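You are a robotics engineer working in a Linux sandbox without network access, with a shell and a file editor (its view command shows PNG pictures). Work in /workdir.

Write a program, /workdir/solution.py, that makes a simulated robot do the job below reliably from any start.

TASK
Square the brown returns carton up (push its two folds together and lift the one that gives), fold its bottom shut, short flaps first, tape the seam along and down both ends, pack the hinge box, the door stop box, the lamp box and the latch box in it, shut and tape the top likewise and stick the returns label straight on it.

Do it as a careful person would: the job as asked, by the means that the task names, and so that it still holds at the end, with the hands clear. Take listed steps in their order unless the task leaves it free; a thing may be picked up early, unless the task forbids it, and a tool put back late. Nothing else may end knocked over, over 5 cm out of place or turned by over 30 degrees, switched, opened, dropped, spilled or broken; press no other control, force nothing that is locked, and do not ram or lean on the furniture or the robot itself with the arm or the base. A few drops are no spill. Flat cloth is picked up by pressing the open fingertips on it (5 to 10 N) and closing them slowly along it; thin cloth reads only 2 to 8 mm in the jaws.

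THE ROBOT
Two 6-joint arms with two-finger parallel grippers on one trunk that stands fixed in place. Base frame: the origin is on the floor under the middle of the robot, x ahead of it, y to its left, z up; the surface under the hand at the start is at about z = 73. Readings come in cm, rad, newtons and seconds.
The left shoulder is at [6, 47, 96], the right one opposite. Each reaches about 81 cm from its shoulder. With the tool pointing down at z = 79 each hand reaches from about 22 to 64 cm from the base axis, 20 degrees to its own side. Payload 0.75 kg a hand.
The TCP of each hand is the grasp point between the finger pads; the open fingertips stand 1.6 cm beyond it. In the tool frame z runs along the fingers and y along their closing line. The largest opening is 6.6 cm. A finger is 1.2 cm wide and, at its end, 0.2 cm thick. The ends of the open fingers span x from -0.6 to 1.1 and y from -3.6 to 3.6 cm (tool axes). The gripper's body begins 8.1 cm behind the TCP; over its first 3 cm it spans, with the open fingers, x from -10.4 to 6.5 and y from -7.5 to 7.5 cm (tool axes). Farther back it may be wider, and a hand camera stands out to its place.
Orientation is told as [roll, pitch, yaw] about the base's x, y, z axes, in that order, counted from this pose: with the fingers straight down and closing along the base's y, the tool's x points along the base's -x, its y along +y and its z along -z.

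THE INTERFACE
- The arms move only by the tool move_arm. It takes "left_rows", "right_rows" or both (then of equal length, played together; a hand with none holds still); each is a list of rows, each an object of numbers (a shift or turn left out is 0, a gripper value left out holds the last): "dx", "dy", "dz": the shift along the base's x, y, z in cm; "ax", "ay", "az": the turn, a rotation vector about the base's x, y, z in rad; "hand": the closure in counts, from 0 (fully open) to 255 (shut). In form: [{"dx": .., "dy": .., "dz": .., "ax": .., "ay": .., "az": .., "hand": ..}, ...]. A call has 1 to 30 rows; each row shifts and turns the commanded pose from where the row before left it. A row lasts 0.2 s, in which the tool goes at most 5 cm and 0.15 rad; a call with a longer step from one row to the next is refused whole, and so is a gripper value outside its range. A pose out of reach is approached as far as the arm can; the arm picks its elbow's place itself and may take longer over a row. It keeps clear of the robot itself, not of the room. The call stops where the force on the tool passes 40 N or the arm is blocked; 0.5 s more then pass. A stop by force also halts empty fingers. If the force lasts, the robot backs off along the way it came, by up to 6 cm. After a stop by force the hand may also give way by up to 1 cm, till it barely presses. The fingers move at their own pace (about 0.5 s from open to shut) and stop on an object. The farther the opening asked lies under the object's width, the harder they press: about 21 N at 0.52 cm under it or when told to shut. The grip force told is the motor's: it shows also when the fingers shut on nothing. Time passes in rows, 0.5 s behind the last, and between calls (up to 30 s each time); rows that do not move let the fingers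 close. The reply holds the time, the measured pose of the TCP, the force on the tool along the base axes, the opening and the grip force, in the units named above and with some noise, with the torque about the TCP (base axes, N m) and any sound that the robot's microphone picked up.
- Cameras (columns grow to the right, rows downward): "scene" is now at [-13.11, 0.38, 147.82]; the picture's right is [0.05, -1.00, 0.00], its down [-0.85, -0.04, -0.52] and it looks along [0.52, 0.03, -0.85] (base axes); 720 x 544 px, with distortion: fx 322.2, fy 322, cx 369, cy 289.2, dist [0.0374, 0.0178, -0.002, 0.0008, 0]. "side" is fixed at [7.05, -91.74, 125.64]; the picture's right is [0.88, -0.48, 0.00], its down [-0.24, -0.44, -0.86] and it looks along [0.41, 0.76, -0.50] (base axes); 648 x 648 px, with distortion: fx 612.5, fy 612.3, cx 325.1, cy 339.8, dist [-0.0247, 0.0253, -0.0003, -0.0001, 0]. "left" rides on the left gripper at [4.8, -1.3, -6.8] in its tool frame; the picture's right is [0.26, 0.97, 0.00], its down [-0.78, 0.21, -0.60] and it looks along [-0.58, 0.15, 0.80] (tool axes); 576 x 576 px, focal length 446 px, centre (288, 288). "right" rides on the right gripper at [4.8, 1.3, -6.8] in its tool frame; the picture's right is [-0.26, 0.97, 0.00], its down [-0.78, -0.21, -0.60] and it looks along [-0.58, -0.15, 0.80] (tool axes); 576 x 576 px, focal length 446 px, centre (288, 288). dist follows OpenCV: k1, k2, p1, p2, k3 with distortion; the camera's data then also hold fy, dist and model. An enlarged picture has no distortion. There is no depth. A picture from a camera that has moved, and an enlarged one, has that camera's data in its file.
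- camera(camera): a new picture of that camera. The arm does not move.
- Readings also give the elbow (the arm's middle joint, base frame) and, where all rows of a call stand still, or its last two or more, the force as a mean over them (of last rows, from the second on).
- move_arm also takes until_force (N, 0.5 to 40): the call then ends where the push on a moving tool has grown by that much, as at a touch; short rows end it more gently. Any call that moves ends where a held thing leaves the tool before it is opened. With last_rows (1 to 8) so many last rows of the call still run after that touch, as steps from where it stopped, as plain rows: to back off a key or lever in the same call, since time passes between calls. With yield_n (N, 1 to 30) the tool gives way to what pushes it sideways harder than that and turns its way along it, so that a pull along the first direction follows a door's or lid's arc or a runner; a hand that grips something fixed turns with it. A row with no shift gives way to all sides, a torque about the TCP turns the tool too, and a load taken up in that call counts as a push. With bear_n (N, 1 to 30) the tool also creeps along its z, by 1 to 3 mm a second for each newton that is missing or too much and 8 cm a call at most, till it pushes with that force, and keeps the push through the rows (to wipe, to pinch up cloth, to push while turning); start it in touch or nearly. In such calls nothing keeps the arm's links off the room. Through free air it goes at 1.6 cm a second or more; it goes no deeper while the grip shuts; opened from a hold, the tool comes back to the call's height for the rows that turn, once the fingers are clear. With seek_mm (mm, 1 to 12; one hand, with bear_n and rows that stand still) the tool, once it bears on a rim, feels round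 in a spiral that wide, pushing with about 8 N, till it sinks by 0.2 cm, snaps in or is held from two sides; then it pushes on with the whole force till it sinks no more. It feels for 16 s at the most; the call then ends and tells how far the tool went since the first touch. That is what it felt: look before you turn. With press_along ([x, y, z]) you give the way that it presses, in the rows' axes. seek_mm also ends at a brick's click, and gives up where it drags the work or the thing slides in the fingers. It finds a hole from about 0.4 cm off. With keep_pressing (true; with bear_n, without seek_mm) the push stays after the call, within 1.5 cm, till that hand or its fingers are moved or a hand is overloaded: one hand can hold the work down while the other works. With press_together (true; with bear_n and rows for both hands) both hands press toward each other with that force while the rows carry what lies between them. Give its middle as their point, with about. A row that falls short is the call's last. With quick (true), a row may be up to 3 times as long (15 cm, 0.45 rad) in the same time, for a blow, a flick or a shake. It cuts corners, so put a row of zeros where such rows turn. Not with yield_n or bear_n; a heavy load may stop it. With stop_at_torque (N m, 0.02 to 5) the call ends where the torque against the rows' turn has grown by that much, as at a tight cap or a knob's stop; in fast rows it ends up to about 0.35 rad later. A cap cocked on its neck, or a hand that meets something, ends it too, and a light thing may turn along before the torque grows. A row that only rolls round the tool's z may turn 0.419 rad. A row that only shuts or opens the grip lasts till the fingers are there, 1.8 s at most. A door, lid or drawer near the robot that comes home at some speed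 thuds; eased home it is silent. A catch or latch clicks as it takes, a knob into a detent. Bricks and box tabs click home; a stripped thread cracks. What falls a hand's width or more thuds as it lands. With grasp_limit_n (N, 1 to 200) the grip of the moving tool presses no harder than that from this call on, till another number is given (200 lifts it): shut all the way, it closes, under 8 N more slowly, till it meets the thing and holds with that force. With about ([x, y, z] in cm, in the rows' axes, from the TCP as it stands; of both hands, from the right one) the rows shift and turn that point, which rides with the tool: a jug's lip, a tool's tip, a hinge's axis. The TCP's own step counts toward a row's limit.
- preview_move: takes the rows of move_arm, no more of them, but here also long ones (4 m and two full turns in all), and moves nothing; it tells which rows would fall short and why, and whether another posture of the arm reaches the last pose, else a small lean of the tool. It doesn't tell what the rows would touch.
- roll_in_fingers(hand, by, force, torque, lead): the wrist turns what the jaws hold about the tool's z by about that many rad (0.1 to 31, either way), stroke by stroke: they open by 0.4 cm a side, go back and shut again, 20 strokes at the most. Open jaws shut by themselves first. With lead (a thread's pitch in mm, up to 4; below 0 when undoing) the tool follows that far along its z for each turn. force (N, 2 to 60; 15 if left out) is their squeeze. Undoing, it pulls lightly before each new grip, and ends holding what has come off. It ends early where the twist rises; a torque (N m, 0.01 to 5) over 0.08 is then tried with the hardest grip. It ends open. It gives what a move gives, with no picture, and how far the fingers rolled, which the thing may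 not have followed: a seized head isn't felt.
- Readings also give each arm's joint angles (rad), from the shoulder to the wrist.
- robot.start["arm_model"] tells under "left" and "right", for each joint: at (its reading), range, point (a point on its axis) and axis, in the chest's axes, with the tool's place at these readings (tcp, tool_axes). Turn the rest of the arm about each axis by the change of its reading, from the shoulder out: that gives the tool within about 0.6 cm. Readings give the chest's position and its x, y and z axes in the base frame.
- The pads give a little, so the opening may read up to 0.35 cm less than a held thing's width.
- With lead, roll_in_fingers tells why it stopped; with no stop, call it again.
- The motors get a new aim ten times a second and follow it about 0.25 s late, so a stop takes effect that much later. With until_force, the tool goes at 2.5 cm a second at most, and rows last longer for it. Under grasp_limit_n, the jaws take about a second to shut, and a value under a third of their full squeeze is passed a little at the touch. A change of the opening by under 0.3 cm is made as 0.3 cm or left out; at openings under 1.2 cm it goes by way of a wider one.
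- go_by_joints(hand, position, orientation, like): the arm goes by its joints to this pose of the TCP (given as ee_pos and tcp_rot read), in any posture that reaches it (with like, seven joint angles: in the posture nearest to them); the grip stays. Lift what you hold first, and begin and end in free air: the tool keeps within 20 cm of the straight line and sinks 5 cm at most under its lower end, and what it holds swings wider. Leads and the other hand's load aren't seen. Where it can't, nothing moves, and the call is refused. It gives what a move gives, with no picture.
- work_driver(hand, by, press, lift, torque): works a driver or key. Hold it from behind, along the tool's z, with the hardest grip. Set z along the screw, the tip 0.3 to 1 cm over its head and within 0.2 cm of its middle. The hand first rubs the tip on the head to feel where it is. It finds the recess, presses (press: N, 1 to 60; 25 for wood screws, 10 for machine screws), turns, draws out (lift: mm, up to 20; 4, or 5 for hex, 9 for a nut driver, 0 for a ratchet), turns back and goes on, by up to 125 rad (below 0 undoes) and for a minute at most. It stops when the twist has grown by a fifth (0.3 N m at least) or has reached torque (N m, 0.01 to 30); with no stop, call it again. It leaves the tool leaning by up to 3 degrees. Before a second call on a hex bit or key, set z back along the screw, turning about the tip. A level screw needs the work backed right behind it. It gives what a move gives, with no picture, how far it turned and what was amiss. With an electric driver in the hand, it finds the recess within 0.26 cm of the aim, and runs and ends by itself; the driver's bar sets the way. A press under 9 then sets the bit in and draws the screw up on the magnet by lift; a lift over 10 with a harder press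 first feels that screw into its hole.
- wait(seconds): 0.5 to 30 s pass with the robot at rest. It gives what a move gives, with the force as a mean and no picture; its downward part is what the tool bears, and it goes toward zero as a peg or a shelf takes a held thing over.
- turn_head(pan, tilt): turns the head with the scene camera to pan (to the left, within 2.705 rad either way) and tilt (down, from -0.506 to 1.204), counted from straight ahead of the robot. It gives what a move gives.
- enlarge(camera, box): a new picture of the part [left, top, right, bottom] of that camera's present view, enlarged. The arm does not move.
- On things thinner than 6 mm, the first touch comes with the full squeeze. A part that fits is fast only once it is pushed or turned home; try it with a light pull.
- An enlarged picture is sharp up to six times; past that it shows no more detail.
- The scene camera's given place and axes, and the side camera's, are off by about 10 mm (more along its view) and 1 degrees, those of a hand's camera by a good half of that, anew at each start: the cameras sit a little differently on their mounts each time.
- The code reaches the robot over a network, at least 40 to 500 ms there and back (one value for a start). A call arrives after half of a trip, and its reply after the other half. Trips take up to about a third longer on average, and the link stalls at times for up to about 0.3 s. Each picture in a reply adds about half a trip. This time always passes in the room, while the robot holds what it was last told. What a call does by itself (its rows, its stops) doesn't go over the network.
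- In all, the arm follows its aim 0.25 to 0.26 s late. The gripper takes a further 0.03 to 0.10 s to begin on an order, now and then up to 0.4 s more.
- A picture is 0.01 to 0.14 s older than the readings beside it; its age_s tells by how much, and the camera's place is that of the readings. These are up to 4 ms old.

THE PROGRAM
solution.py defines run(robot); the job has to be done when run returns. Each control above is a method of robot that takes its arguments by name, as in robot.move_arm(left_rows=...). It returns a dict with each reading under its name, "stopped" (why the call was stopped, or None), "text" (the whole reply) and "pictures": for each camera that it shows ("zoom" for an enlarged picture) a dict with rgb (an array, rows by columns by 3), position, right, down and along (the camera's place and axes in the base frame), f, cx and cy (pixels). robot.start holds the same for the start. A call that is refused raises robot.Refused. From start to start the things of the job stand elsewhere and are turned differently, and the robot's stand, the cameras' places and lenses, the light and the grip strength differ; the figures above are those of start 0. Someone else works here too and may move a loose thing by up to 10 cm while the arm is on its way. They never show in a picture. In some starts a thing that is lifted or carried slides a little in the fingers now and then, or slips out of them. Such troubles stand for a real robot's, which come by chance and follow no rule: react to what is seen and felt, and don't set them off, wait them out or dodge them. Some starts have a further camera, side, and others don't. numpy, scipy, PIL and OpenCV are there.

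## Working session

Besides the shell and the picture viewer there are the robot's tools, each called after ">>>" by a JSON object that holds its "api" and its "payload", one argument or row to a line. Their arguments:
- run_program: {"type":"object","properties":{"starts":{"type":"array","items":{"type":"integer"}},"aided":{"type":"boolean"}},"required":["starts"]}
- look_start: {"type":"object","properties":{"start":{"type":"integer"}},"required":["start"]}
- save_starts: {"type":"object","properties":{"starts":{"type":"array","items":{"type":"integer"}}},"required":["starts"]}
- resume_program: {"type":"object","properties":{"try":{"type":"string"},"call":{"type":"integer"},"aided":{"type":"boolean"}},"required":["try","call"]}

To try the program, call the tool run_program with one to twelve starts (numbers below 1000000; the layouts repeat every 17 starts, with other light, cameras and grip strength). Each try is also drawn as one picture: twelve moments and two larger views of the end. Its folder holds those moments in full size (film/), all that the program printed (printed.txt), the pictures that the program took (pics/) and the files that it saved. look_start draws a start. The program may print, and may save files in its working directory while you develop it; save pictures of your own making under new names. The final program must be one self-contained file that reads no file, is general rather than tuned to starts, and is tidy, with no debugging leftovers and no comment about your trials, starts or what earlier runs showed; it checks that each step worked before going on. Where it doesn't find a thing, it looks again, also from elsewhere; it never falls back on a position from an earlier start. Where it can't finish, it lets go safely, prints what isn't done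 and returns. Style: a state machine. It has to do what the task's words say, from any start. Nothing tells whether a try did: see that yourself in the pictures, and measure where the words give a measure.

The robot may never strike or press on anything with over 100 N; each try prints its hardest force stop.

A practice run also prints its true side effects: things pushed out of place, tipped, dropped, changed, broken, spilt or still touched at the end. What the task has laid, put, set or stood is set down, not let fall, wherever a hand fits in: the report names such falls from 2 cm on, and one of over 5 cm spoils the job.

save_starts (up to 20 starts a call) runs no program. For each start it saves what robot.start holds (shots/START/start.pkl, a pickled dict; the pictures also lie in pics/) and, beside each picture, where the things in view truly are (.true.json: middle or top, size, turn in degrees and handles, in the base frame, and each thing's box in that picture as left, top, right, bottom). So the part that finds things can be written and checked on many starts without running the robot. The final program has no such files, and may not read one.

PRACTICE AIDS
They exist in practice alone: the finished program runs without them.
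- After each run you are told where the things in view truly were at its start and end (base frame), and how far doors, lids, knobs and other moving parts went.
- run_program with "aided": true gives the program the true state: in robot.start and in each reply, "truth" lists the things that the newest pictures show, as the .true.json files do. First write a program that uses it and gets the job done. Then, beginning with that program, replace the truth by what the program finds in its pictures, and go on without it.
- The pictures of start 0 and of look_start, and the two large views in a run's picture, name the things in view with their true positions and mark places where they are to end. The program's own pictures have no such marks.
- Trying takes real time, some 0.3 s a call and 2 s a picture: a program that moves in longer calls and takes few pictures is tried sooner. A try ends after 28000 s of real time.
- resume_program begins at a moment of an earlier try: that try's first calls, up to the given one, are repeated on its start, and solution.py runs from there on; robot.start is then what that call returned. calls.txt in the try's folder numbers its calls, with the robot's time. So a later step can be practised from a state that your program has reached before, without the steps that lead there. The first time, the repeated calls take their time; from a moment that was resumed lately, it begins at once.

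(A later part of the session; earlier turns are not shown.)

```bash
cd /workdir && cat src/g_main.py && cat src/z_dev.py
```

```text
MOST_VISITS, MOST_TROUBLES = 16, 24
LEFT_TO_DO = ("squaring the carton up and shutting and taping its bottom", "turning it over", "packing the boxes",
              "shutting and taping its top", "sticking the label on")


class Job(Opening, Shutting, Taping, Turning, Packing, Labelling):
    """The state machine: each state does one step, checks it and names the next state."""

    def survey(self):
        for hand in HANDS:
            self.arms.travel(hand, PARK[hand], UNSEEN)
        self.eyes.calibrate()
        return self.take_in

    def take_in(self):
        self.carton = self.eyes.find_flat_carton()
        self.find_things()
        self.board = board_block(self.gun)
        return self.drag_flat

    def find_things(self):
        self.find_gun()
        for name in BOXES:
            if name not in self.packed:
                self.find_box(name)
        self.tray = self.eyes.tray(self.tray or tray_under(self.boxes.values()))
        if not self.label_off:
            self.label = self.eyes.label(self.label, self.carton)

    def withdraw(self, hand):
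        """Draws a hand a little way back from whatever it touches."""
        arms, pose = self.arms, self.arms.pose(hand)
        arms.take_stock(hand)
        if 0.05 < arms.opening(hand) < 1 and not len(arms.load[hand]):
            arms.grip(hand, 3)
        space = Space(hand, arms.carried(hand), FURNITURE + self.others() + self.carton.blocks())
        away = unit(level(pose.p - self.carton.pose.p))
        starts = pose.back(4), pose.shifted(4 * Z), pose.shifted(3 * away), pose.shifted(-3 * away)
        ways = [[start, raised(hand, start, 8, arms.posture(hand))] for start in starts]

        def cramped(way):
            postures = follow(hand, arms.posture(hand), way)
            if postures is None or joint_room(postures).min() < -0.03:
                return np.inf
            return np.maximum(1 - space.gaps(postures)[1], 0).sum((1, 2)).mean()

        way = min(ways, key=cramped)
        if np.isfinite(cramped(way)) and space.room(arms.posture(hand)) < 3:
            arms.move(**{hand: way}, step=1, until_force=25)

    def clear_hands(self):
        """Puts down what the hands hold and takes them away."""
        arms = self.arms
        if self.gun is None and arms.opening(RIGHT) > 1:
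            self.park(LEFT)
            self.put_gun_back()
        for hand in HANDS:
            if len(arms.load[hand]) and self.stage == PACKING and arms.opening(hand) > 2:
                self.put_box_back(hand)
            arms.carry(hand)
        self.park()

    def recover(self):
        """Frees the hands, and goes on from how things are seen to stand."""
        if self.board is None:
            return self.take_in if self.eyes.calibrated else self.survey
        self.withdraw(RIGHT)
        self.withdraw(LEFT)
        if self.label_off and len(self.arms.load[LEFT]):
            return self.lay_label
        self.clear_hands()
        rolls = (0,) if self.stage >= TOP else (0, 90, -90, 180)
        self.carton = self.eyes.carton_anyhow(self.carton, rolls, self.stage in (BOTTOM, TOP))
        if self.stage == PACKING and self.box_taken and abs(self.carton.roll) < 45:
            self.look_inside()
            self.park(RIGHT)
        self.find_things()
        return self.next_step()

    def next_step(self):
        carton = self.carton
        lying = abs(abs(carton.roll) - 90) < 45
        if self.stage == LABELLING:
            return self.press_label if self.label_off else self.peel_label
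        if self.stage == PACKING and abs(carton.roll) > 135:
            self.carton, self.stage = carton.turned_over(), TURNING
        elif self.stage == TURNING and lying:
            self.carton, self.stage = carton.turned_over(), PACKING
        elif self.stage == BOTTOM and not -45 < carton.roll < 135:
            self.carton = carton.turned_over()
        if self.stage == TURNING:
            return self.lay_on_side
        if lying:
            return self.set_upright if carton.corner > 55 else self.push_out if carton.corner > 10 else self.drag_flat
        if self.stage == PACKING:
            return self.pack
        if self.taped:
            return self.check_tape if self.gun_is_back() else self.fetch_gun
        if min(carton.near, carton.far) > 35:
            return self.hold_long_flaps
        return self.hold_far_flap if carton.far > 35 else self.fold_short_flaps

    def step(self, state):
        try:
            return state()
        except self.mishaps as trouble:
            print(f"{state.__name__}: {trouble}")
            self.troubles += 1
            return self.recover

    def give_up(self):
        print("Not done:", "; ".join(LEFT_TO_DO[self.stage:]) + ".")
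        try:
            if self.board is not None:
                self.withdraw(RIGHT)
                self.withdraw(LEFT)
                self.clear_hands()
        except self.mishaps as trouble:
            print(f"The hands are not clear: {trouble}")


def run(robot):
    job, visits = Job(robot), Counter()
    state = job.survey
    while state:
        visits[state.__name__, job.stage] += 1
        if job.troubles > MOST_TROUBLES or max(visits.values()) > MOST_VISITS:
            return job.give_up()
        state = job.step(state)


# ================================================================ dev only
import pickle, builtins, traceback, warnings, os, time
warnings.filterwarnings('ignore')
np.set_printoptions(precision=1,suppress=True,linewidth=220)
_log=open('log.txt','w')
def print(*a,**k):
    _log.write(' '.join(map(str,a))+'\n'); _log.flush()
class Spy:
    "counts calls, keeps the newest truth, stores pictures' truth"
    def __init__(s,robot):
        s.robot=robot; s.Refused=robot.Refused; s.start=robot.start; s.T={}; s.last={}; s.n=0; s.t=robot.start.get('t',0); s.note(robot.start); s.state=''; s.reply=robot.start
    def note(s,r):
        s.t=r.get('t',s.t)
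        if 'left_ee_pos' in r: s.reply=r
        if r.get('truth') is not None and r.get('pictures'):
            s.last={t['name'].replace('brown returns carton','C'):t for t in r['truth']}; s.T.update(s.last)
    def __getattr__(s,name):
        if name.startswith('__'): raise AttributeError(name)
        def f(**k):
            try: r=getattr(s.robot,name)(**k)
            except s.Refused as e: print('   ! refused',name,str(e)[:150]); raise
            s.n+=1; s.note(r)
            if name in('camera','enlarge'):
                with open('shots.pkl','ab') as o: pickle.dump(dict(n=s.n,state=s.state,call=name,args=k,truth=r.get('truth'),reply={a:b for a,b in s.reply.items() if a.startswith(('left_','right_'))}),o)
                return r
            ex=[l for l in r['text'].split('\n') if l and not l.startswith(('t:','left_','right_','chest','head ','head:','left joints','right joints','stops so far','hardest press'))]
            if ex: print(f'   ! {s.n} {s.t}',str(ex)[:200])
            if FILM and s.state in FILM and name=='move_arm':
                j=s.job; j.arms.reply=r; snap(s,j.carton.lid.p,FILM[s.state],CAM); c,up=true_carton(s.last,j.carton); a=j.arms; print(' ~',s.n,cs_(c).split('|')[0].replace('roll ','r'),'L',c.lid.local(a.pose(LEFT).at((0,-a.opening(LEFT)/2,1.6))),'R',c.lid.local(a.pose(RIGHT).at((0,0,1.6))),'bias',a.bias[LEFT]@c.lid.R)
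            if TRACE and s.state in TRACE and name!='wait':
                a=s.job.arms; a.reply=r
                for h in HANDS:
                    if (BOTH or h+'_rows' in k) and name=='move_arm': st(a,h)
            return r
        return f
BOTH=False; RENAME={}; FILM={}; CAM='side'; TRACE=(); STOP=None; RESUME=None; HOOK={}
def st(a,h,tag=''):
    print(f'  {tag} n={a.robot.n} t={a.robot.t} {h[0]} p{a.pose(h).p} err{a.error(h)} P{a.goal[h].force} F{a.force(h)} w{a.opening(h)}')
def _proj(c,P):
    P=np.asarray(P,float)-c['position']; return np.array([c['f']*(P@c['right'])/(P@c['along'])+c['cx'],c['f']*(P@c['down'])/(P@c['along'])+c['cy']])
def snap(robot,P,rad=20,cam='side'):
    if not hasattr(Spy,'cams'): Spy.cams={}
    if cam not in Spy.cams:
        try: Spy.cams[cam]=robot.camera(camera=cam)['pictures'][cam]
        except robot.Refused: Spy.cams[cam]=None
    if Spy.cams[cam] is None: return snap(robot,P,rad,'scene')
    c=Spy.cams[cam]; uv=_proj(c,P); s=c['f']*rad/np.linalg.norm(np.array(P)-c['position']); H,W=c['rgb'].shape[:2]
    return robot.enlarge(camera=cam,box=[int(max(0,uv[0]-1.32*s)),int(max(0,uv[1]-s)),int(min(W,uv[0]+1.32*s)),int(min(H,uv[1]+s))])
def cs_(c): return f'({c.x:.1f},{c.y:.1f}) yaw {c.yaw:.0f} roll {c.roll:.0f} th {c.corner:.1f} N{c.near:.0f} F{c.far:.0f} L{c.left:.0f} R{c.right:.0f} | '+' '.join(f'{x:.0f}' for x in c[9:])
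def true_carton(T,guess):
    "the model fitted to the true parts; gives the carton and its height above resting"
    best=None; W=('front','back','left','right')
    for flip,spun in itertools.product((0,1),(0,1)):
        w=list(W)
        if flip: w[:2]=w[1::-1]
        if spun: w=[w[1],w[0],w[3],w[2]]
        ends=('top','bottom') if flip else('bottom','top')
        names=['C' if x=='front' else f'C {x} wall' for x in w]+[f'C {x} {e} flap' for e in ends for x in w]
        v=np.array(guess,float)
        for k,f in(('C left wall',0),('C right wall',0),('C back wall',1)):
            if k in T: v[4]=180-T[k]['now'] if f!=flip else T[k]['now']
        for i,k in enumerate(names[4:]):
            if k in T: v[5+i]=T[k]['now']
        idx=[i for i,k in enumerate(names) if k in T]
        if len(idx)<3: return guess,0
        P=np.array([T[names[i]]['centre'] for i in idx])
        def f(x): return np.r_[(carton_panels(np.r_[x[:4],v[4:]])[0][idx]+x[4]*Z-P).ravel(),1e-3*(x[2:4]-v[2:4])]
        r=least_squares(f,np.r_[v[:4],0]); cost=r.cost+1e-3*(abs(wrap(r.x[2]-guess.yaw))+abs(wrap(r.x[3]-guess.roll)))
        if best is None or cost<best[0]: best=cost,Carton(*r.x[:2],wrap(r.x[2]),wrap(r.x[3]),*v[4:]),r.x[4]
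    return best[1:]
def true_gun(t,G0):
    c,h=np.array(t['centre']),np.array(t['handles'][0])
    def f(x):
        G=exp(x)@G0; u=G[:,0]
        return np.r_[(G@[9.35,1.8,0]-(c-h))/.06,(np.degrees(np.arccos(np.clip(G[2,2],-1,1)))-t['tilt'])/.4,(u[1]*cos(t['yaw'])-u[0]*sin(t['yaw']))/.01,x/.15]
    return Pose(h,exp(least_squares(f,np.zeros(3)).x)@G0)
class TrueEyes(Cameras): pass
_Eyes=Eyes
def _f(x,n=1): return '('+' '.join(f'{v:.{n}f}' for v in x)+')'
class Eyes(_Eyes):
    @property
    def robot(s): return s.arms.robot
    def calibrate(s):
        _Eyes.calibrate(s); print('    calibrated',*[np.degrees(s.arms.offset[h]) for h in HANDS],[_f(t,2) for t in s.tints.values()])
    def fit_carton(s,*a,**k):
        r=_Eyes.fit_carton(s,*a,**k); s.q=getattr(s,'q',[])+[r[1].quality]; return r
    def _carton(s,f,guess,*a,**k):
        s.q=[]; c=None; n=s.robot.n+1
        with open('looks.pkl','ab') as o: pickle.dump((n,f.__name__,tuple(guess),k,s.card),o)
        try: c=f(s,guess,*a,**k); return c
        finally:
            e=''
            if s.robot.last:
                t,up=true_carton(s.robot.last,c or guess); d=np.array(c or guess)-t; d[7:9]*=min(t.near,t.far)<35
                if (abs(d[:9])>[.5,.5,1.5,5,2.5,7,7,12,12]).any() or abs(up)>.6: e=f'ERR {_f(d[:9])} up {up:.1f}'
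            print(f'    carton n={n}',cs_(c).split('|')[0] if c else None,f'q{max(s.q+[-1]):.2f}',e)
    def carton(s,guess,**k): return s._carton(_Eyes.carton,guess,**k)
    def carton_anyhow(s,guess,*a): return s._carton(_Eyes.carton_anyhow,guess,*a)
    def examine(s,solid,guess,*a,**k):
        p,T=_Eyes.examine(s,solid,guess,*a,**k); c=solid.parts[0].colour; e=''
        name={'orange':'blue tape gun','white':'returns label','grey':'spares tray',**{v:k for k,v in BOX_COLOURS.items()}}.get(c); t=s.robot.last.get(name)
        if t and 'centre' in t:
            if c=='orange': G=true_gun(t,p.R); e='err roller '+_f(G.local(p.at(ROLLER))-ROLLER)+_f(np.degrees(log(G.R.T@p.R)))
            else: e='err '+_f([*(p.p-t['centre'])[:2],wrap(azimuth(p.R[:,0])-t['yaw'],90)])
        if c=='orange' and 1<s.arms.opening(RIGHT)<3: h=p.inverse()@s.arms.pose(RIGHT); e+=' held '+_f(h.p)+_f(np.degrees(log(GUN_HELD.R@h.R.T)))
        print(f'    see n={s.robot.n} {k.get("camera","")} {name or c} {_f(p.p)} {azimuth(p.R[:,0]):.0f} moved {norm(p.p-guess.p):.1f} q{T.quality:.2f} a{T.area[0]:.0f}/{T.whole:.0f}',e); return p,T
    def tape_shows(s,*a):
        r=_Eyes.tape_shows(s,*a); print('    tape',_f(r*100,0)); return r
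    def contents(s,c):
        r=_Eyes.contents(s,c); print(f'    inside n={s.robot.n}',r); return r
_label_error=Job.label_error
def _le(s):
    e=_label_error(s); print('    label off',e and (_f(e.p[:2]),round(float(azimuth(e.R[:,0])),1))); return e
Job.label_error=_le
_steady=Job.steady
def _st(s,o):
    _steady(s,o); a=s.arms; print('    steady',s.carton.lid.local(a.pose(LEFT).at(1.6*Z)).round(2).tolist(),'P',a.goal[LEFT].force[2],'F',a.force(LEFT))
Job.steady=_st
def run(robot):
    robot=Spy(robot)
    if RESUME:
        name,robot.n,robot.T,data=pickle.loads(RESUME); job=Job.__new__(Job); job.__dict__=_thaw(data); name=RENAME.get(name,name); job.arms.robot=robot; robot.reply=job.arms.reply; [job.__dict__.setdefault(k,v) for k,v in Job(robot).__dict__.items()]; job.arms.__dict__.setdefault('shift',{h:np.zeros(3) for h in HANDS}); SHOULDER.update({h:SHOULDER_AS_TOLD[h]+job.arms.shift[h] for h in HANDS})
    else: name='survey'; job=Job(robot)
    robot.job=job; state=getattr(job,name); counts={}
    try:
        while state:
            name=robot.state=state.__name__; counts[name]=counts.get(name,0)+1
            job.eyes.overviews={}; job.arms.robot=None; job.mishaps=None; job.arms.reply={k:v for k,v in job.arms.reply.items() if k not in('pictures','truth','arm_model')}
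            with open('states.pkl','ab') as o: pickle.dump((name,robot.n,pickle.dumps((name,robot.n,robot.T,_freeze(job.__dict__)))),o)
            job.arms.robot=robot; job.mishaps=(Trouble,)
            print(f'== {name} n={robot.n} t={robot.t}')
            if STOP and STOP(name,job) or counts[name]>LOOPS or job.troubles>TROUBLES: break
            if name in HOOK: HOOK[name](job)
            state=job.step(state) if RECOVER else state()
    except Exception:
        print('FAILED',''.join(traceback.format_exc().splitlines(True)[-9:])); snap(robot,(40,-15,85),34)
        for h in HANDS: st(job.arms,h)
LOOPS=5; RECOVER=False; TROUBLES=8
import io
class _P(pickle.Pickler):
    def persistent_id(s,o):
        return o.__name__ if isinstance(o,type) and globals().get(o.__name__) is o and o.__module__==Pose.__module__ else None
class _U(pickle.Unpickler):
    def persistent_load(s,n): return globals()[n]
def _freeze(o):
    b=io.BytesIO(); _P(b).dump(o); return b.getvalue()
def _thaw(b): return _U(io.BytesIO(b)).load()
```

```bash
cd /workdir && for f in src/[a-g]*.py; do awk -v f=$f 'length>125{print f":"NR": "$0}' $f; done; cat dev/names.py; cat dev/sub.py; awk 'length>120' src/[a-g]*.py | wc -l
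```

```text
src/b_arms.py:199:             self.glide(**{hand: Push(pose.shifted(gone * way), force, None if point is None else point + gone * way)}, step=0.5)
src/b_arms.py:233:                 rated.append((min(joint_room(way).min(), 0.4) - 0.3 * max(jump - 0.3, 0) - (0.06 if gently else 0.02) * effort, q))
src/d_fit.py:58:     """For each shape: its colours' votes and its area in view (square cm), its cm of edge found and in view, its whole area."""
src/d_gsolid.py:79:     return Solid([cuboid(BOX_COLOURS[name], size)] + [band] * (size == BOXES[name]), ("grey", "shadow", *BOX_COLOURS.values()), 0.5)
src/d_gsolid.py:105:         return sum(sample(self.votes[colour][sigma], self.view.pixels(places[:, None] + points @ np.swapaxes(turns, -1, -2))).sum(1)
src/d_look.py:50:             for solid, sight in itertools.product(solids, [self.sight(camera)] if camera in HANDS else self.overview(glance)):
src/d_look.py:68:                 if tally.quality > (0.6 if guess is near and not stayed else PLAIN) and tally.area[0] > (0.15 if stayed else 0.5) * tally.whole:
src/d_look.py:76:         return self.find("tape gun", [GUN_SOLID], BENCH + GUN_HEIGHT, FULL_TURN, near, lambda places: places[:, 1] < 10, carton)[0]
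src/d_look.py:98:             for guess, _, camera in self.candidates([TRAY_SOLID], BENCH, HALF_TURN, lambda places: norm(places - near.p) < 15):
src/d_look.py:171:             carton, tally = best(self.sight("scene", pose.p + 7 * Z, 27), [c.at_place_of(p) for c in shapes for p in (place, turned)])
src/e_job.py:249:         skew = self.best("take the far flap", (0, 15, 28), lambda s: 6 * arms.leeway(RIGHT, sum(self.stand_up_way(stood, s), [])),
src/e_job.py:340:         pinch, out = self.flap_pinch(carton, 0, 0, side), self.flap_pinch(bent, 0, -0.8 * angle if side == NEAR else 0.4 * angle, side)
src/e_job.py:450:                    [Push(self.right_finger(s, t, z, 2 * t - 10), -inward * m - down * Z) for t, z, inward, down in way], step=1)
src/e_job.py:635:         arms.glide([Push(pose, force), Push(pose.shifted(share * ahead), force)], self.roller(TAPE_END, -3.5, 70, -3), step=0.6)
src/e_job.py:648:         arms.glide(right=[self.roller(TAPE_END - min(depth, 1.5), TAPE_TOP + 1.2, 70), self.roller(11, TAPE_TOP + 1.2, 72)], step=0.6)
src/f_job.py:193:             lambda o: self.grasp_room(o[0], leant(*o[1:])), lambda o: abs(o[1]) / 20 + abs(o[4]) / 4 + abs(o[3] - 22) / 100, 0.8)
src/f_job.py:267:         return min(self.arms.room(LEFT, [pinch.back(4), pinch.back(2), pinch.shifted(12 * Z)], blocks + self.carton.blocks(), 3),
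# crude check for undefined names / attributes and unused definitions
import ast,glob,builtins,re
s=''.join(open(f).read() for f in sorted(glob.glob('/workdir/src/[a-g]*.py'))); t=ast.parse(s)
defined=set(dir(builtins)); used=[]; attrs=set(); uattr=[]
for n in ast.walk(t):
    if isinstance(n,(ast.FunctionDef,ast.ClassDef)): defined.add(n.name); attrs.add(n.name)
    elif isinstance(n,ast.arg): defined.add(n.arg)
    elif isinstance(n,ast.alias): defined.add((n.asname or n.name).split('.')[0])
    elif isinstance(n,ast.ExceptHandler) and n.name: defined.add(n.name)
    elif isinstance(n,ast.Name):
        if isinstance(n.ctx,ast.Store): defined.add(n.id); attrs.add(n.id)
        else: used.append(n.id)
    elif isinstance(n,ast.Attribute):
        if isinstance(n.ctx,ast.Store): attrs.add(n.attr)
        elif isinstance(n.value,ast.Name) and n.value.id in('self','arms','job') or isinstance(n.value,ast.Attribute) and n.value.attr in('arms','eyes','carton'): uattr.append(n.attr)
print('undefined',set(used)-defined,set(uattr)-attrs)
top=[n.name for n in ast.walk(t) if isinstance(n,(ast.FunctionDef,ast.ClassDef))]+[m.id for n in t.body if isinstance(n,ast.Assign) for x in n.targets for m in ast.walk(x) if isinstance(m,ast.Name)]
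print('unused',[n for n in top if len(re.findall(r'\b'+n+r'\b',s))<2 and not n.startswith('__')])
print('long',[i+1 for i,l in enumerate(s.split('\n')) if len(l)>125],len(s.split('\n')))
def sub(f,a,b,n=1):
    f='/workdir/src/'+f+'.py' if '/' not in f else f
    s=open(f).read(); assert a in s,(f,a); open(f,'w').write(s.replace(a,b) if n==0 else s.replace(a,b,n))
def cut(f,a,b,new):
    "replace from the start of a up to the start of b"
    f='/workdir/src/'+f+'.py' if '/' not in f else f
    s=open(f).read(); i=s.index(a); j=s.index(b,i+1) if b else len(s); open(f,'w').write(s[:i]+new+s[j:])
28
```

```bash
cd /workdir && cat src/f_job.py
```

```text
SQUEEZE = Pose(np.array([0, -4.5, -5.3]), np.eye(3))


class Turning(Work):
    """Turns the taped carton over in two quarter turns."""

    def end_hold(self, hand, twist, gap=0.0):
        """A hand's fingertips square on its end wall, in the frame between the two hands."""
        sign, az = (-1, 0) if hand == LEFT else (1, 180)
        return tip(sign * (LONG / 2 + CARD + gap) * X, turn(X, twist) @ tool(az, 84))

    def lying(self, carton):
        return carton.but(x=PINCH_X, roll=-90)

    def quarter_turn(self, carton):
        """The frames between the hands from where the carton stands to where it lies."""
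        start, end = carton.lid @ SQUEEZE, self.lying(carton).lid @ SQUEEZE
        return [start] + [start.toward(end, f).shifted(6 * Z) for f in np.linspace(0, 1, 7)] + [end]

    def best_twist(self, hand, way):
        """The room that a hand has on the way in its best twist, and that twist."""
        blocks, best = self.others(), (-99, 0)
        for twist in (75, 90, 45, 0, -30):
            poses = [way[0] @ self.end_hold(hand, twist, 3)] + [f @ self.end_hold(hand, twist) for f in way]
            best = max(best, (self.arms.room(hand, poses + [poses[-1].back(3)], blocks, 4), twist))
            if best[0] > 1.5:
                break
        return best

    def turning_room(self, carton):
        way = self.quarter_turn(carton)
        rim = way[0].local(outline(carton.blocks()))
        return min(gap_between(np.concatenate([f.at(rim) for f in way]), self.others() + FURNITURE[1:]),
                   *(self.best_twist(hand, way)[0] for hand in HANDS))

    def lay_on_side(self):
        """Both hands take the carton between them and lay it down with its open end toward the robot."""
        arms, carton = self.arms, self.look(place=5, yaw=10)
        places = [carton.but(x=43.5, y=self.home.y + aside, yaw=yaw) for yaw in (-86, -92) for aside in (2, -1, 5)]
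        goal = self.best("turn the carton", places, self.turning_room, enough=1.3)
        if self.turning_room(carton) < min(self.turning_room(goal), 1.3) - 0.7 and not carton.lies_at(goal, 1, 3):
            self.shove(goal)
            return self.lay_on_side
        way = self.quarter_turn(carton)
        twist = {hand: self.best_twist(hand, way)[1] for hand in HANDS}
        for hand in HANDS:
            arms.grip(hand, 4)
            self.travel(hand, [way[0] @ self.end_hold(hand, twist[hand], 3)]
                        + [f @ self.end_hold(hand, twist[hand]) for f in way])
        self.unmoved()
        way = self.quarter_turn(self.carton)
        arms.reach(**{hand: way[0] @ self.end_hold(hand, twist[hand], 0.8) for hand in HANDS})
        arms.carry_between([way[0]] * 9, 7)
        if abs(norm(arms.pose(LEFT).p - arms.pose(RIGHT).p) - LONG - 2 * CARD - 3.2) > 1.8:
            raise Trouble("the carton is not between the hands")
        arms.carry_between(way[:1] + between(way[0], way[1:-1], 0.8, 0.09), 7)
        self.carton, self.stage = self.lying(self.carton).turned_over(), PACKING
        down = Pose(level(arms.middle(), way[-1].p[2] - 0.7), way[-1].R)
        arms.carry_between([Pose(arms.middle(), down.R).toward(down, f) for f in np.linspace(0, 1, 12)], 7)
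        arms.glide(**{hand: arms.pose(hand).back(4) for hand in HANDS})
        self.park()
        return self.set_upright

    def lift_by_flap(self, carton, skew, roll):
        """The right hand's way from before the upper flap of the lying carton to where it has stood the carton up."""
        def edge(c):
            return Pose(c.flap(FAR).at((0, FLAP / 2, 0)), c.pose.R)

        stood = carton.but(roll=0, far=0).at_place_of(self.home)
        start, end = edge(carton), edge(stood)
        pinch = tip(start.p + 2.6 * carton.m, tool(carton.yaw + 90 + skew, 90, roll))
        held = start.inverse() @ pinch.turned(carton.e, -15, pinch.p)
        turning = [(start.toward(end, f), edge(carton.toward(stood, f)).p[2]) for f in np.linspace(0.15, 1, 7)]
        hang = [Pose(level(pose.p, height + 2.8), pose.R) @ held for pose, height in turning]
        return [(start @ held).back(5), start @ held] + hang + [end @ held]

    def best_lift(self, carton):
        blocks, best = self.others(), (-99, None)
        for skew, roll in itertools.product((-15, -30, 0, -45), (-90, 90)):
            way = self.lift_by_flap(carton, skew, roll)
            best = max(best, (self.arms.room(RIGHT, way, blocks, 4) - 1, way), key=lambda b: b[0])
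            if best[0] > 1.5:
                break
        return best

    def set_upright(self):
        """Pinches the upper flap, lets the carton hang by it and sets it down with its open end up."""
        arms, carton = self.arms, self.look(place=5, yaw=10, roll=15, flaps=10)
        if abs(carton.roll - 90) > 20:
            raise Trouble("the carton does not lie on its side")
        room, way = self.best_lift(carton)
        if room < -1.8:
            raise Trouble("there is no room to stand the carton up")
        arms.grip(RIGHT, 4)
        self.travel(RIGHT, way)
        self.unmoved()
        arms.reach(right=way[1])
        if arms.grip(RIGHT, 0) < 0.05:
            raise Trouble("the upper flap is not in the fingers")
        arms.glide(right=way[2:-1], step=1.5, twist=0.07)
        arms.reach(right=way[-1], step=0.7)
        self.carton = carton.but(roll=0).at_place_of(self.home)
        arms.grip(RIGHT, 4)
        arms.rise(RIGHT, 6)
        self.park(RIGHT)
        if abs(self.look(place=4, yaw=10, roll=10, flaps=15).roll) > 10:
            raise Trouble("the carton does not stand upright")
        return self.pack


SLOTS = ((0.7, 1, 5), (-6.6, 1, 28), (-6.6, -1, 28), (0.7, -1, 5))
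SLOT_ROLL, BOX_GRIP = 16, 10


class Packing(Work):
    """Packs the boxes with the right hand; the left one brings them within its reach."""

    @property
    def due(self):
        return next(name for name in BOXES if name not in self.packed)

    def box_grasp(self, box, flip, tilt, along=0.0):
        foot = box.pose.p[2] - box.half[2]
        up = max(2.4 if foot < BENCH + 0.2 else 2.9, 2 * box.half[2] - 1.8)
        return Pose(level(box.pose.at(along * X), foot + up), tool(azimuth(box.pose.R[:, 0]) + flip, tilt))

    def grasp_room(self, hand, grasp):
        blocks = self.others(self.due) + self.carton.blocks()
        return self.arms.room(hand, [grasp.shifted(8 * Z), grasp], blocks, self.box_opening())

    def box_opening(self):
        return min(2 * self.boxes[self.due].half[1] + 1.8, JAW)

    def right_grasp(self, box):
        """The room for the right hand's better grasp of a box, and that grasp."""
        grasps = [self.box_grasp(box, flip, SLOTS[len(self.packed)][2]) for flip in (0, 180)]
        return max(((self.grasp_room(RIGHT, grasp), grasp) for grasp in grasps), key=lambda b: b[0])

    def pack(self):
        if len(self.packed) == len(BOXES):
            self.stage = TOP
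            return self.fold_short_flaps
        if not self.look(place=3, yaw=8, flaps=8).lies_at(self.home, 3.5, 10):
            return self.take_far_flap
        if max(self.carton.near, self.carton.far) > 3.5:
            return self.spread_flap
        return self.stow if self.right_grasp(self.find_box(self.due))[0] > 0.5 else self.hand_over

    def pick_box(self, hand, grasp):
        arms, name = self.arms, self.due
        box = self.boxes[name]
        arms.grip(hand, self.box_opening())
        self.travel(hand, [grasp.shifted(8 * Z), grasp])
        seen = self.eyes.box_below(hand, name, box)
        if seen is None or norm(seen.pose.p - box.pose.p) > 0.9:
            raise Trouble(f"the {name} has been moved")
        arms.reach(**{hand: grasp.shifted(3.5 * Z)})
        arms.reach(**{hand: grasp}, step=1)
        if abs(arms.grip(hand, 0, BOX_GRIP) - 2 * box.half[1] + 0.15) > 0.5:
            raise Trouble(f"the {name} is not in the fingers")
        arms.carry(hand, [*grasp.local(box.pose.p), 3.5])
        self.box_taken = grasp
        arms.glide(**{hand: grasp.shifted(8 * Z)}, step=1.5)

    def put_box(self, hand, pose, gap):
        arms = self.arms
        if arms.opening(hand) < 2 * self.boxes[self.due].half[1] - 0.7:
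            raise Trouble(f"the {self.due} has slipped out")
        arms.glide(**{hand: pose.shifted(Z)}, step=1.2, until_force=22)
        arms.settle(hand)
        arms.glide(**{hand: Push(pose, -2 * Z)}, step=0.4)
        arms.grip(hand, arms.opening(hand) + gap)
        arms.carry(hand)

    def put_box_back(self, hand):
        self.travel(hand, [self.box_taken.shifted(7 * Z), self.box_taken], self.due, gently=True)
        self.put_box(hand, self.box_taken, 2)
        self.arms.glide(**{hand: self.box_taken.shifted(8 * Z)})

    def hand_over(self):
        """Sets the box down between the tray and the carton, where the right hand can take it as it needs to."""
        arms, name = self.arms, self.due
        box = self.boxes[name]

        def leant(lean, *how):
            grasp = self.box_grasp(box, *how)
            return grasp.turned(box.pose.R[:, 0], lean, grasp.p)

        hand, lean, *how = self.best(
            f"take the {name}", list(itertools.product(HANDS, (0, 9, -9), (0, 180), (22, 10, 0, 36), (0, 1, -1))),
            lambda o: self.grasp_room(o[0], leant(*o[1:])), lambda o: abs(o[1]) / 20 + abs(o[4]) / 4 + abs(o[3] - 22) / 100, 0.8)
        held, blocks = box.pose.inverse() @ leant(0, *how), self.others(name) + self.carton.blocks()
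        spots = [block((x, y, BENCH + box.half[2]), 2 * box.half, az - how[0] + (0 if hand == LEFT else 180))
                 for x in np.arange(32, 48, 2.5) for y in np.arange(-9, 12, 2.5) for az in (-60, -85, -110)]
        spots = [s for s in spots if gap_between(outline([s]) - (box.half[2] - 1) * Z, blocks) > 1.5]
        spot = self.best(f"set the {name} down", spots,
                         lambda s: min(self.grasp_room(hand, s.pose @ held), self.right_grasp(s)[0]),
                         lambda s: 0.03 * norm(s.pose.p[:2] - (34, 0)), 1.5)
        put = spot.pose @ held
        self.pick_box(hand, leant(lean, *how))
        self.travel(hand, [put.shifted(7 * Z), put], name, gently=True)
        self.put_box(hand, put, 2)
        self.boxes[name] = spot
        arms.glide(**{hand: put.shifted(8 * Z)})
        self.park(hand)
        return self.pack

    def way_in(self, box, grasp):
        """The right hand's way down between the flaps: it leans, so that its body stays in the middle."""
        carton, (along, side, tilt) = self.carton, SLOTS[len(self.packed)]
        R = turn(carton.e, side * SLOT_ROLL) @ tool(carton.yaw + 180, tilt)
        up = grasp.p[2] - box.pose.p[2] + box.half[2]
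        height = BENCH + 2 * CARD + up * cos(SLOT_ROLL) + box.half[1] * sin(SLOT_ROLL)
        seat = Pose(level(carton.pose.p + along * carton.e + 9.4 * (R[:, 2] @ carton.m) * carton.m, height), R)
        edges = np.array([carton.flap(f).at((0, FLAP / 2, 0)) for f in (NEAR, FAR)]).mean(0)
        off = (edges - carton.pose.p) @ carton.m
        low, high = np.sort([seat.at((3, y, -8.1))[2] for y in (-7.5, 7.5)])
        steps = ((0, BENCH + 22 + up - height), (0.8, edges[2] + 1.2 - low), (0.8, edges[2] - 1.3 - low),
                 (-0.8, edges[2] + 1 - high), (-0.8, edges[2] - 1.3 - high))
        return [seat.shifted((off + side * aside) * carton.m + rise * Z) for aside, rise in steps] + [seat]

    def stow(self):
        arms, name = self.arms, self.due
        box = self.boxes[name]
        grasp = self.right_grasp(box)[1]
        self.pick_box(RIGHT, grasp)
        self.travel(RIGHT, self.way_in(box, grasp), name, gently=True)
        self.look(place=3, yaw=8, flaps=6)
        way = self.way_in(box, grasp)
        arms.reach(right=way[0])
        arms.glide(right=way[1:-1], step=1.2, until_force=22)
        self.put_box(RIGHT, way[-1], 1.3)
        arms.glide(right=way[-2::-1], step=1.5)
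        self.look_inside()
        if name not in self.packed:
            raise Trouble(f"the {name} is not in the carton")
        self.park(RIGHT)
        return self.pack

    def look_inside(self):
        """Sees from above which boxes are in the carton."""
        lid = self.carton.lid
        self.arms.grip(RIGHT, JAW)
        self.travel(RIGHT, raised(RIGHT, tip(lid.at((6, 0, 12)), tool(self.carton.yaw + 180, 0)), 0))
        self.packed = self.eyes.contents(self.carton)
        self.boxes = {name: box for name, box in self.boxes.items() if name not in self.packed}


LABEL_ACROSS, LABEL_BITE = -3.9, 1.5
FACE = CARD / 2 + 0.1


class Labelling(Work):
    """Peels the label with the left hand, lays it on the near top flap and presses it on."""

    def label_poses(self, skew, roll):
        """The left hand pinching the label's free edge on the feeder, and holding it over its place."""
        R = tool(0, 58, roll) @ turn(Y, skew)
        bite = (LABEL_BITE - LABEL[0] / 2) * X
        return self.label @ tip(bite, R), self.carton.lid @ tip(bite + (-0.3, LABEL_ACROSS, FACE + 1.2), R)

    def label_room(self, option):
        pinch, lay = self.label_poses(*option)
        blocks = self.others("label")
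        return min(self.arms.room(LEFT, [pinch.back(4), pinch.back(2), pinch.shifted(12 * Z)], blocks + self.carton.blocks(), 3),
                   self.arms.room(LEFT, [lay.shifted(10 * Z), lay, lay.shifted(-5 * self.carton.e)], blocks, 0))

    def peel_label(self):
        arms = self.arms
        self.label = self.eyes.label(self.label, self.carton)
        self.label_grasp = self.best("take the label", list(itertools.product((0, 15, -15, 30, -30), (90, -90))),
                                     self.label_room, lambda option: abs(option[0]) / 60, 1)
        pinch, _ = self.label_poses(*self.label_grasp)
        before = pinch.shifted(-4 * self.label.R[:, 0] + 1.5 * Z)
        arms.grip(LEFT, 3)
        self.travel(LEFT, [before, pinch, pinch.shifted(12 * Z)])
        arms.reach(left=pinch.shifted(-2.5 * self.label.R[:, 0]))
        arms.reach(left=pinch, step=0.7)
        arms.grip(LEFT, 0)
        arms.glide(left=pinch.shifted(12 * Z), step=0.5)
        arms.carry(LEFT, [(0, 0, 5, 4.5), (0, 0, 9, 4.5)])
        self.label_off = True
        return self.lay_label

    def dab(self, s, t, z=0.0):
        return tip(self.carton.lid.at((s, LABEL_ACROSS + t, FACE + z)), tool(self.carton.yaw + 180, 8))

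    def label_error(self):
        """The label's pose as seen from where it is to lie on the carton, or None if it is not there."""
        place = self.carton.lid @ Pose(np.array([0, LABEL_ACROSS, FACE]), np.eye(3))
        seen = self.eyes.loose_label(place)
        return seen and place.inverse() @ seen

    def lower_label(self):
        """Lets the label's far end down on the carton, and lifts and turns it till it lies straight."""
        arms = self.arms
        lay = self.label_poses(*self.label_grasp)[1]
        for last in (False, False, True):
            arms.reach(left=lay.shifted(9 * Z), step=1)
            arms.reach(left=lay, step=0.7)
            error = self.label_error()
            if error is None and self.eyes.loose_label(self.label):
                arms.carry(LEFT)
                self.label_off = False
                raise Trouble("the label has stayed on the feeder")
            if last or error is None or abs(azimuth(error.R[:, 0])) < 2.5 and abs(error.p[1]) < 0.6:
                return lay
            arms.glide(left=lay.shifted(9 * Z), step=0.7)
            middle = self.carton.lid.at(error.p + LABEL_ACROSS * Y)
            lay = lay.turned(Z, -azimuth(error.R[:, 0]), middle).shifted(-self.carton.lid.R @ level(error.p))

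    def lay_label(self):
        """The right hand pins the label's far end down before the left one lets go of the near end."""
        arms = self.arms
        lay = self.label_poses(*self.label_grasp)[1]
        self.travel(LEFT, [lay.shifted(11 * Z), lay], "label", gently=True)
        e = self.look(place=3, yaw=8).e
        lay = self.lower_label()
        arms.carry(LEFT)
        arms.grip(RIGHT, 0)
        self.travel(RIGHT, [self.dab(4, 0, 6), self.dab(4, 0)], "label")
        arms.reach(right=self.dab(4, 0, 1))
        arms.press(RIGHT, self.dab(4, 0), -7 * Z)
        arms.grip(LEFT, 1.7)
        arms.glide(left=lay.shifted(-5 * e + 0.5 * Z), step=0.5)
        arms.glide(left=lay.shifted(-10 * e + 8 * Z))
        arms.glide(right=self.dab(4, 0, 2))
        self.park(LEFT)
        return self.press_label

    def press_label(self):
        """Dabs the label on: along its middle first, and then along both edges."""
        arms = self.arms
        if norm(arms.pose(RIGHT).p - self.dab(0, 0).p) > 10:
            self.travel(RIGHT, [self.dab(2, 0, 6), self.dab(2, 0)], "label")
        for opening, stations in ((0, (2, 0, -2, -4.5)), (5.2, (-4.5, -2.2, 0, 2.2, 4.5))):
            arms.grip(RIGHT, opening)
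            for s in stations:
                arms.glide(right=[self.dab(s, 0, 1.5), self.dab(s, 0, 0.5)], step=1.5)
                arms.press(RIGHT, self.dab(s, 0), -6 * Z)
                arms.glide(right=self.dab(s, 0, 1.5))
        arms.rise(RIGHT, 6)
        self.park()
        self.look(place=2, yaw=5)
        error = self.label_error()
        if error is None or abs(azimuth(error.R[:, 0])) > 6:
            print("Not done: the label does not lie straight on the carton.")
        return None
```

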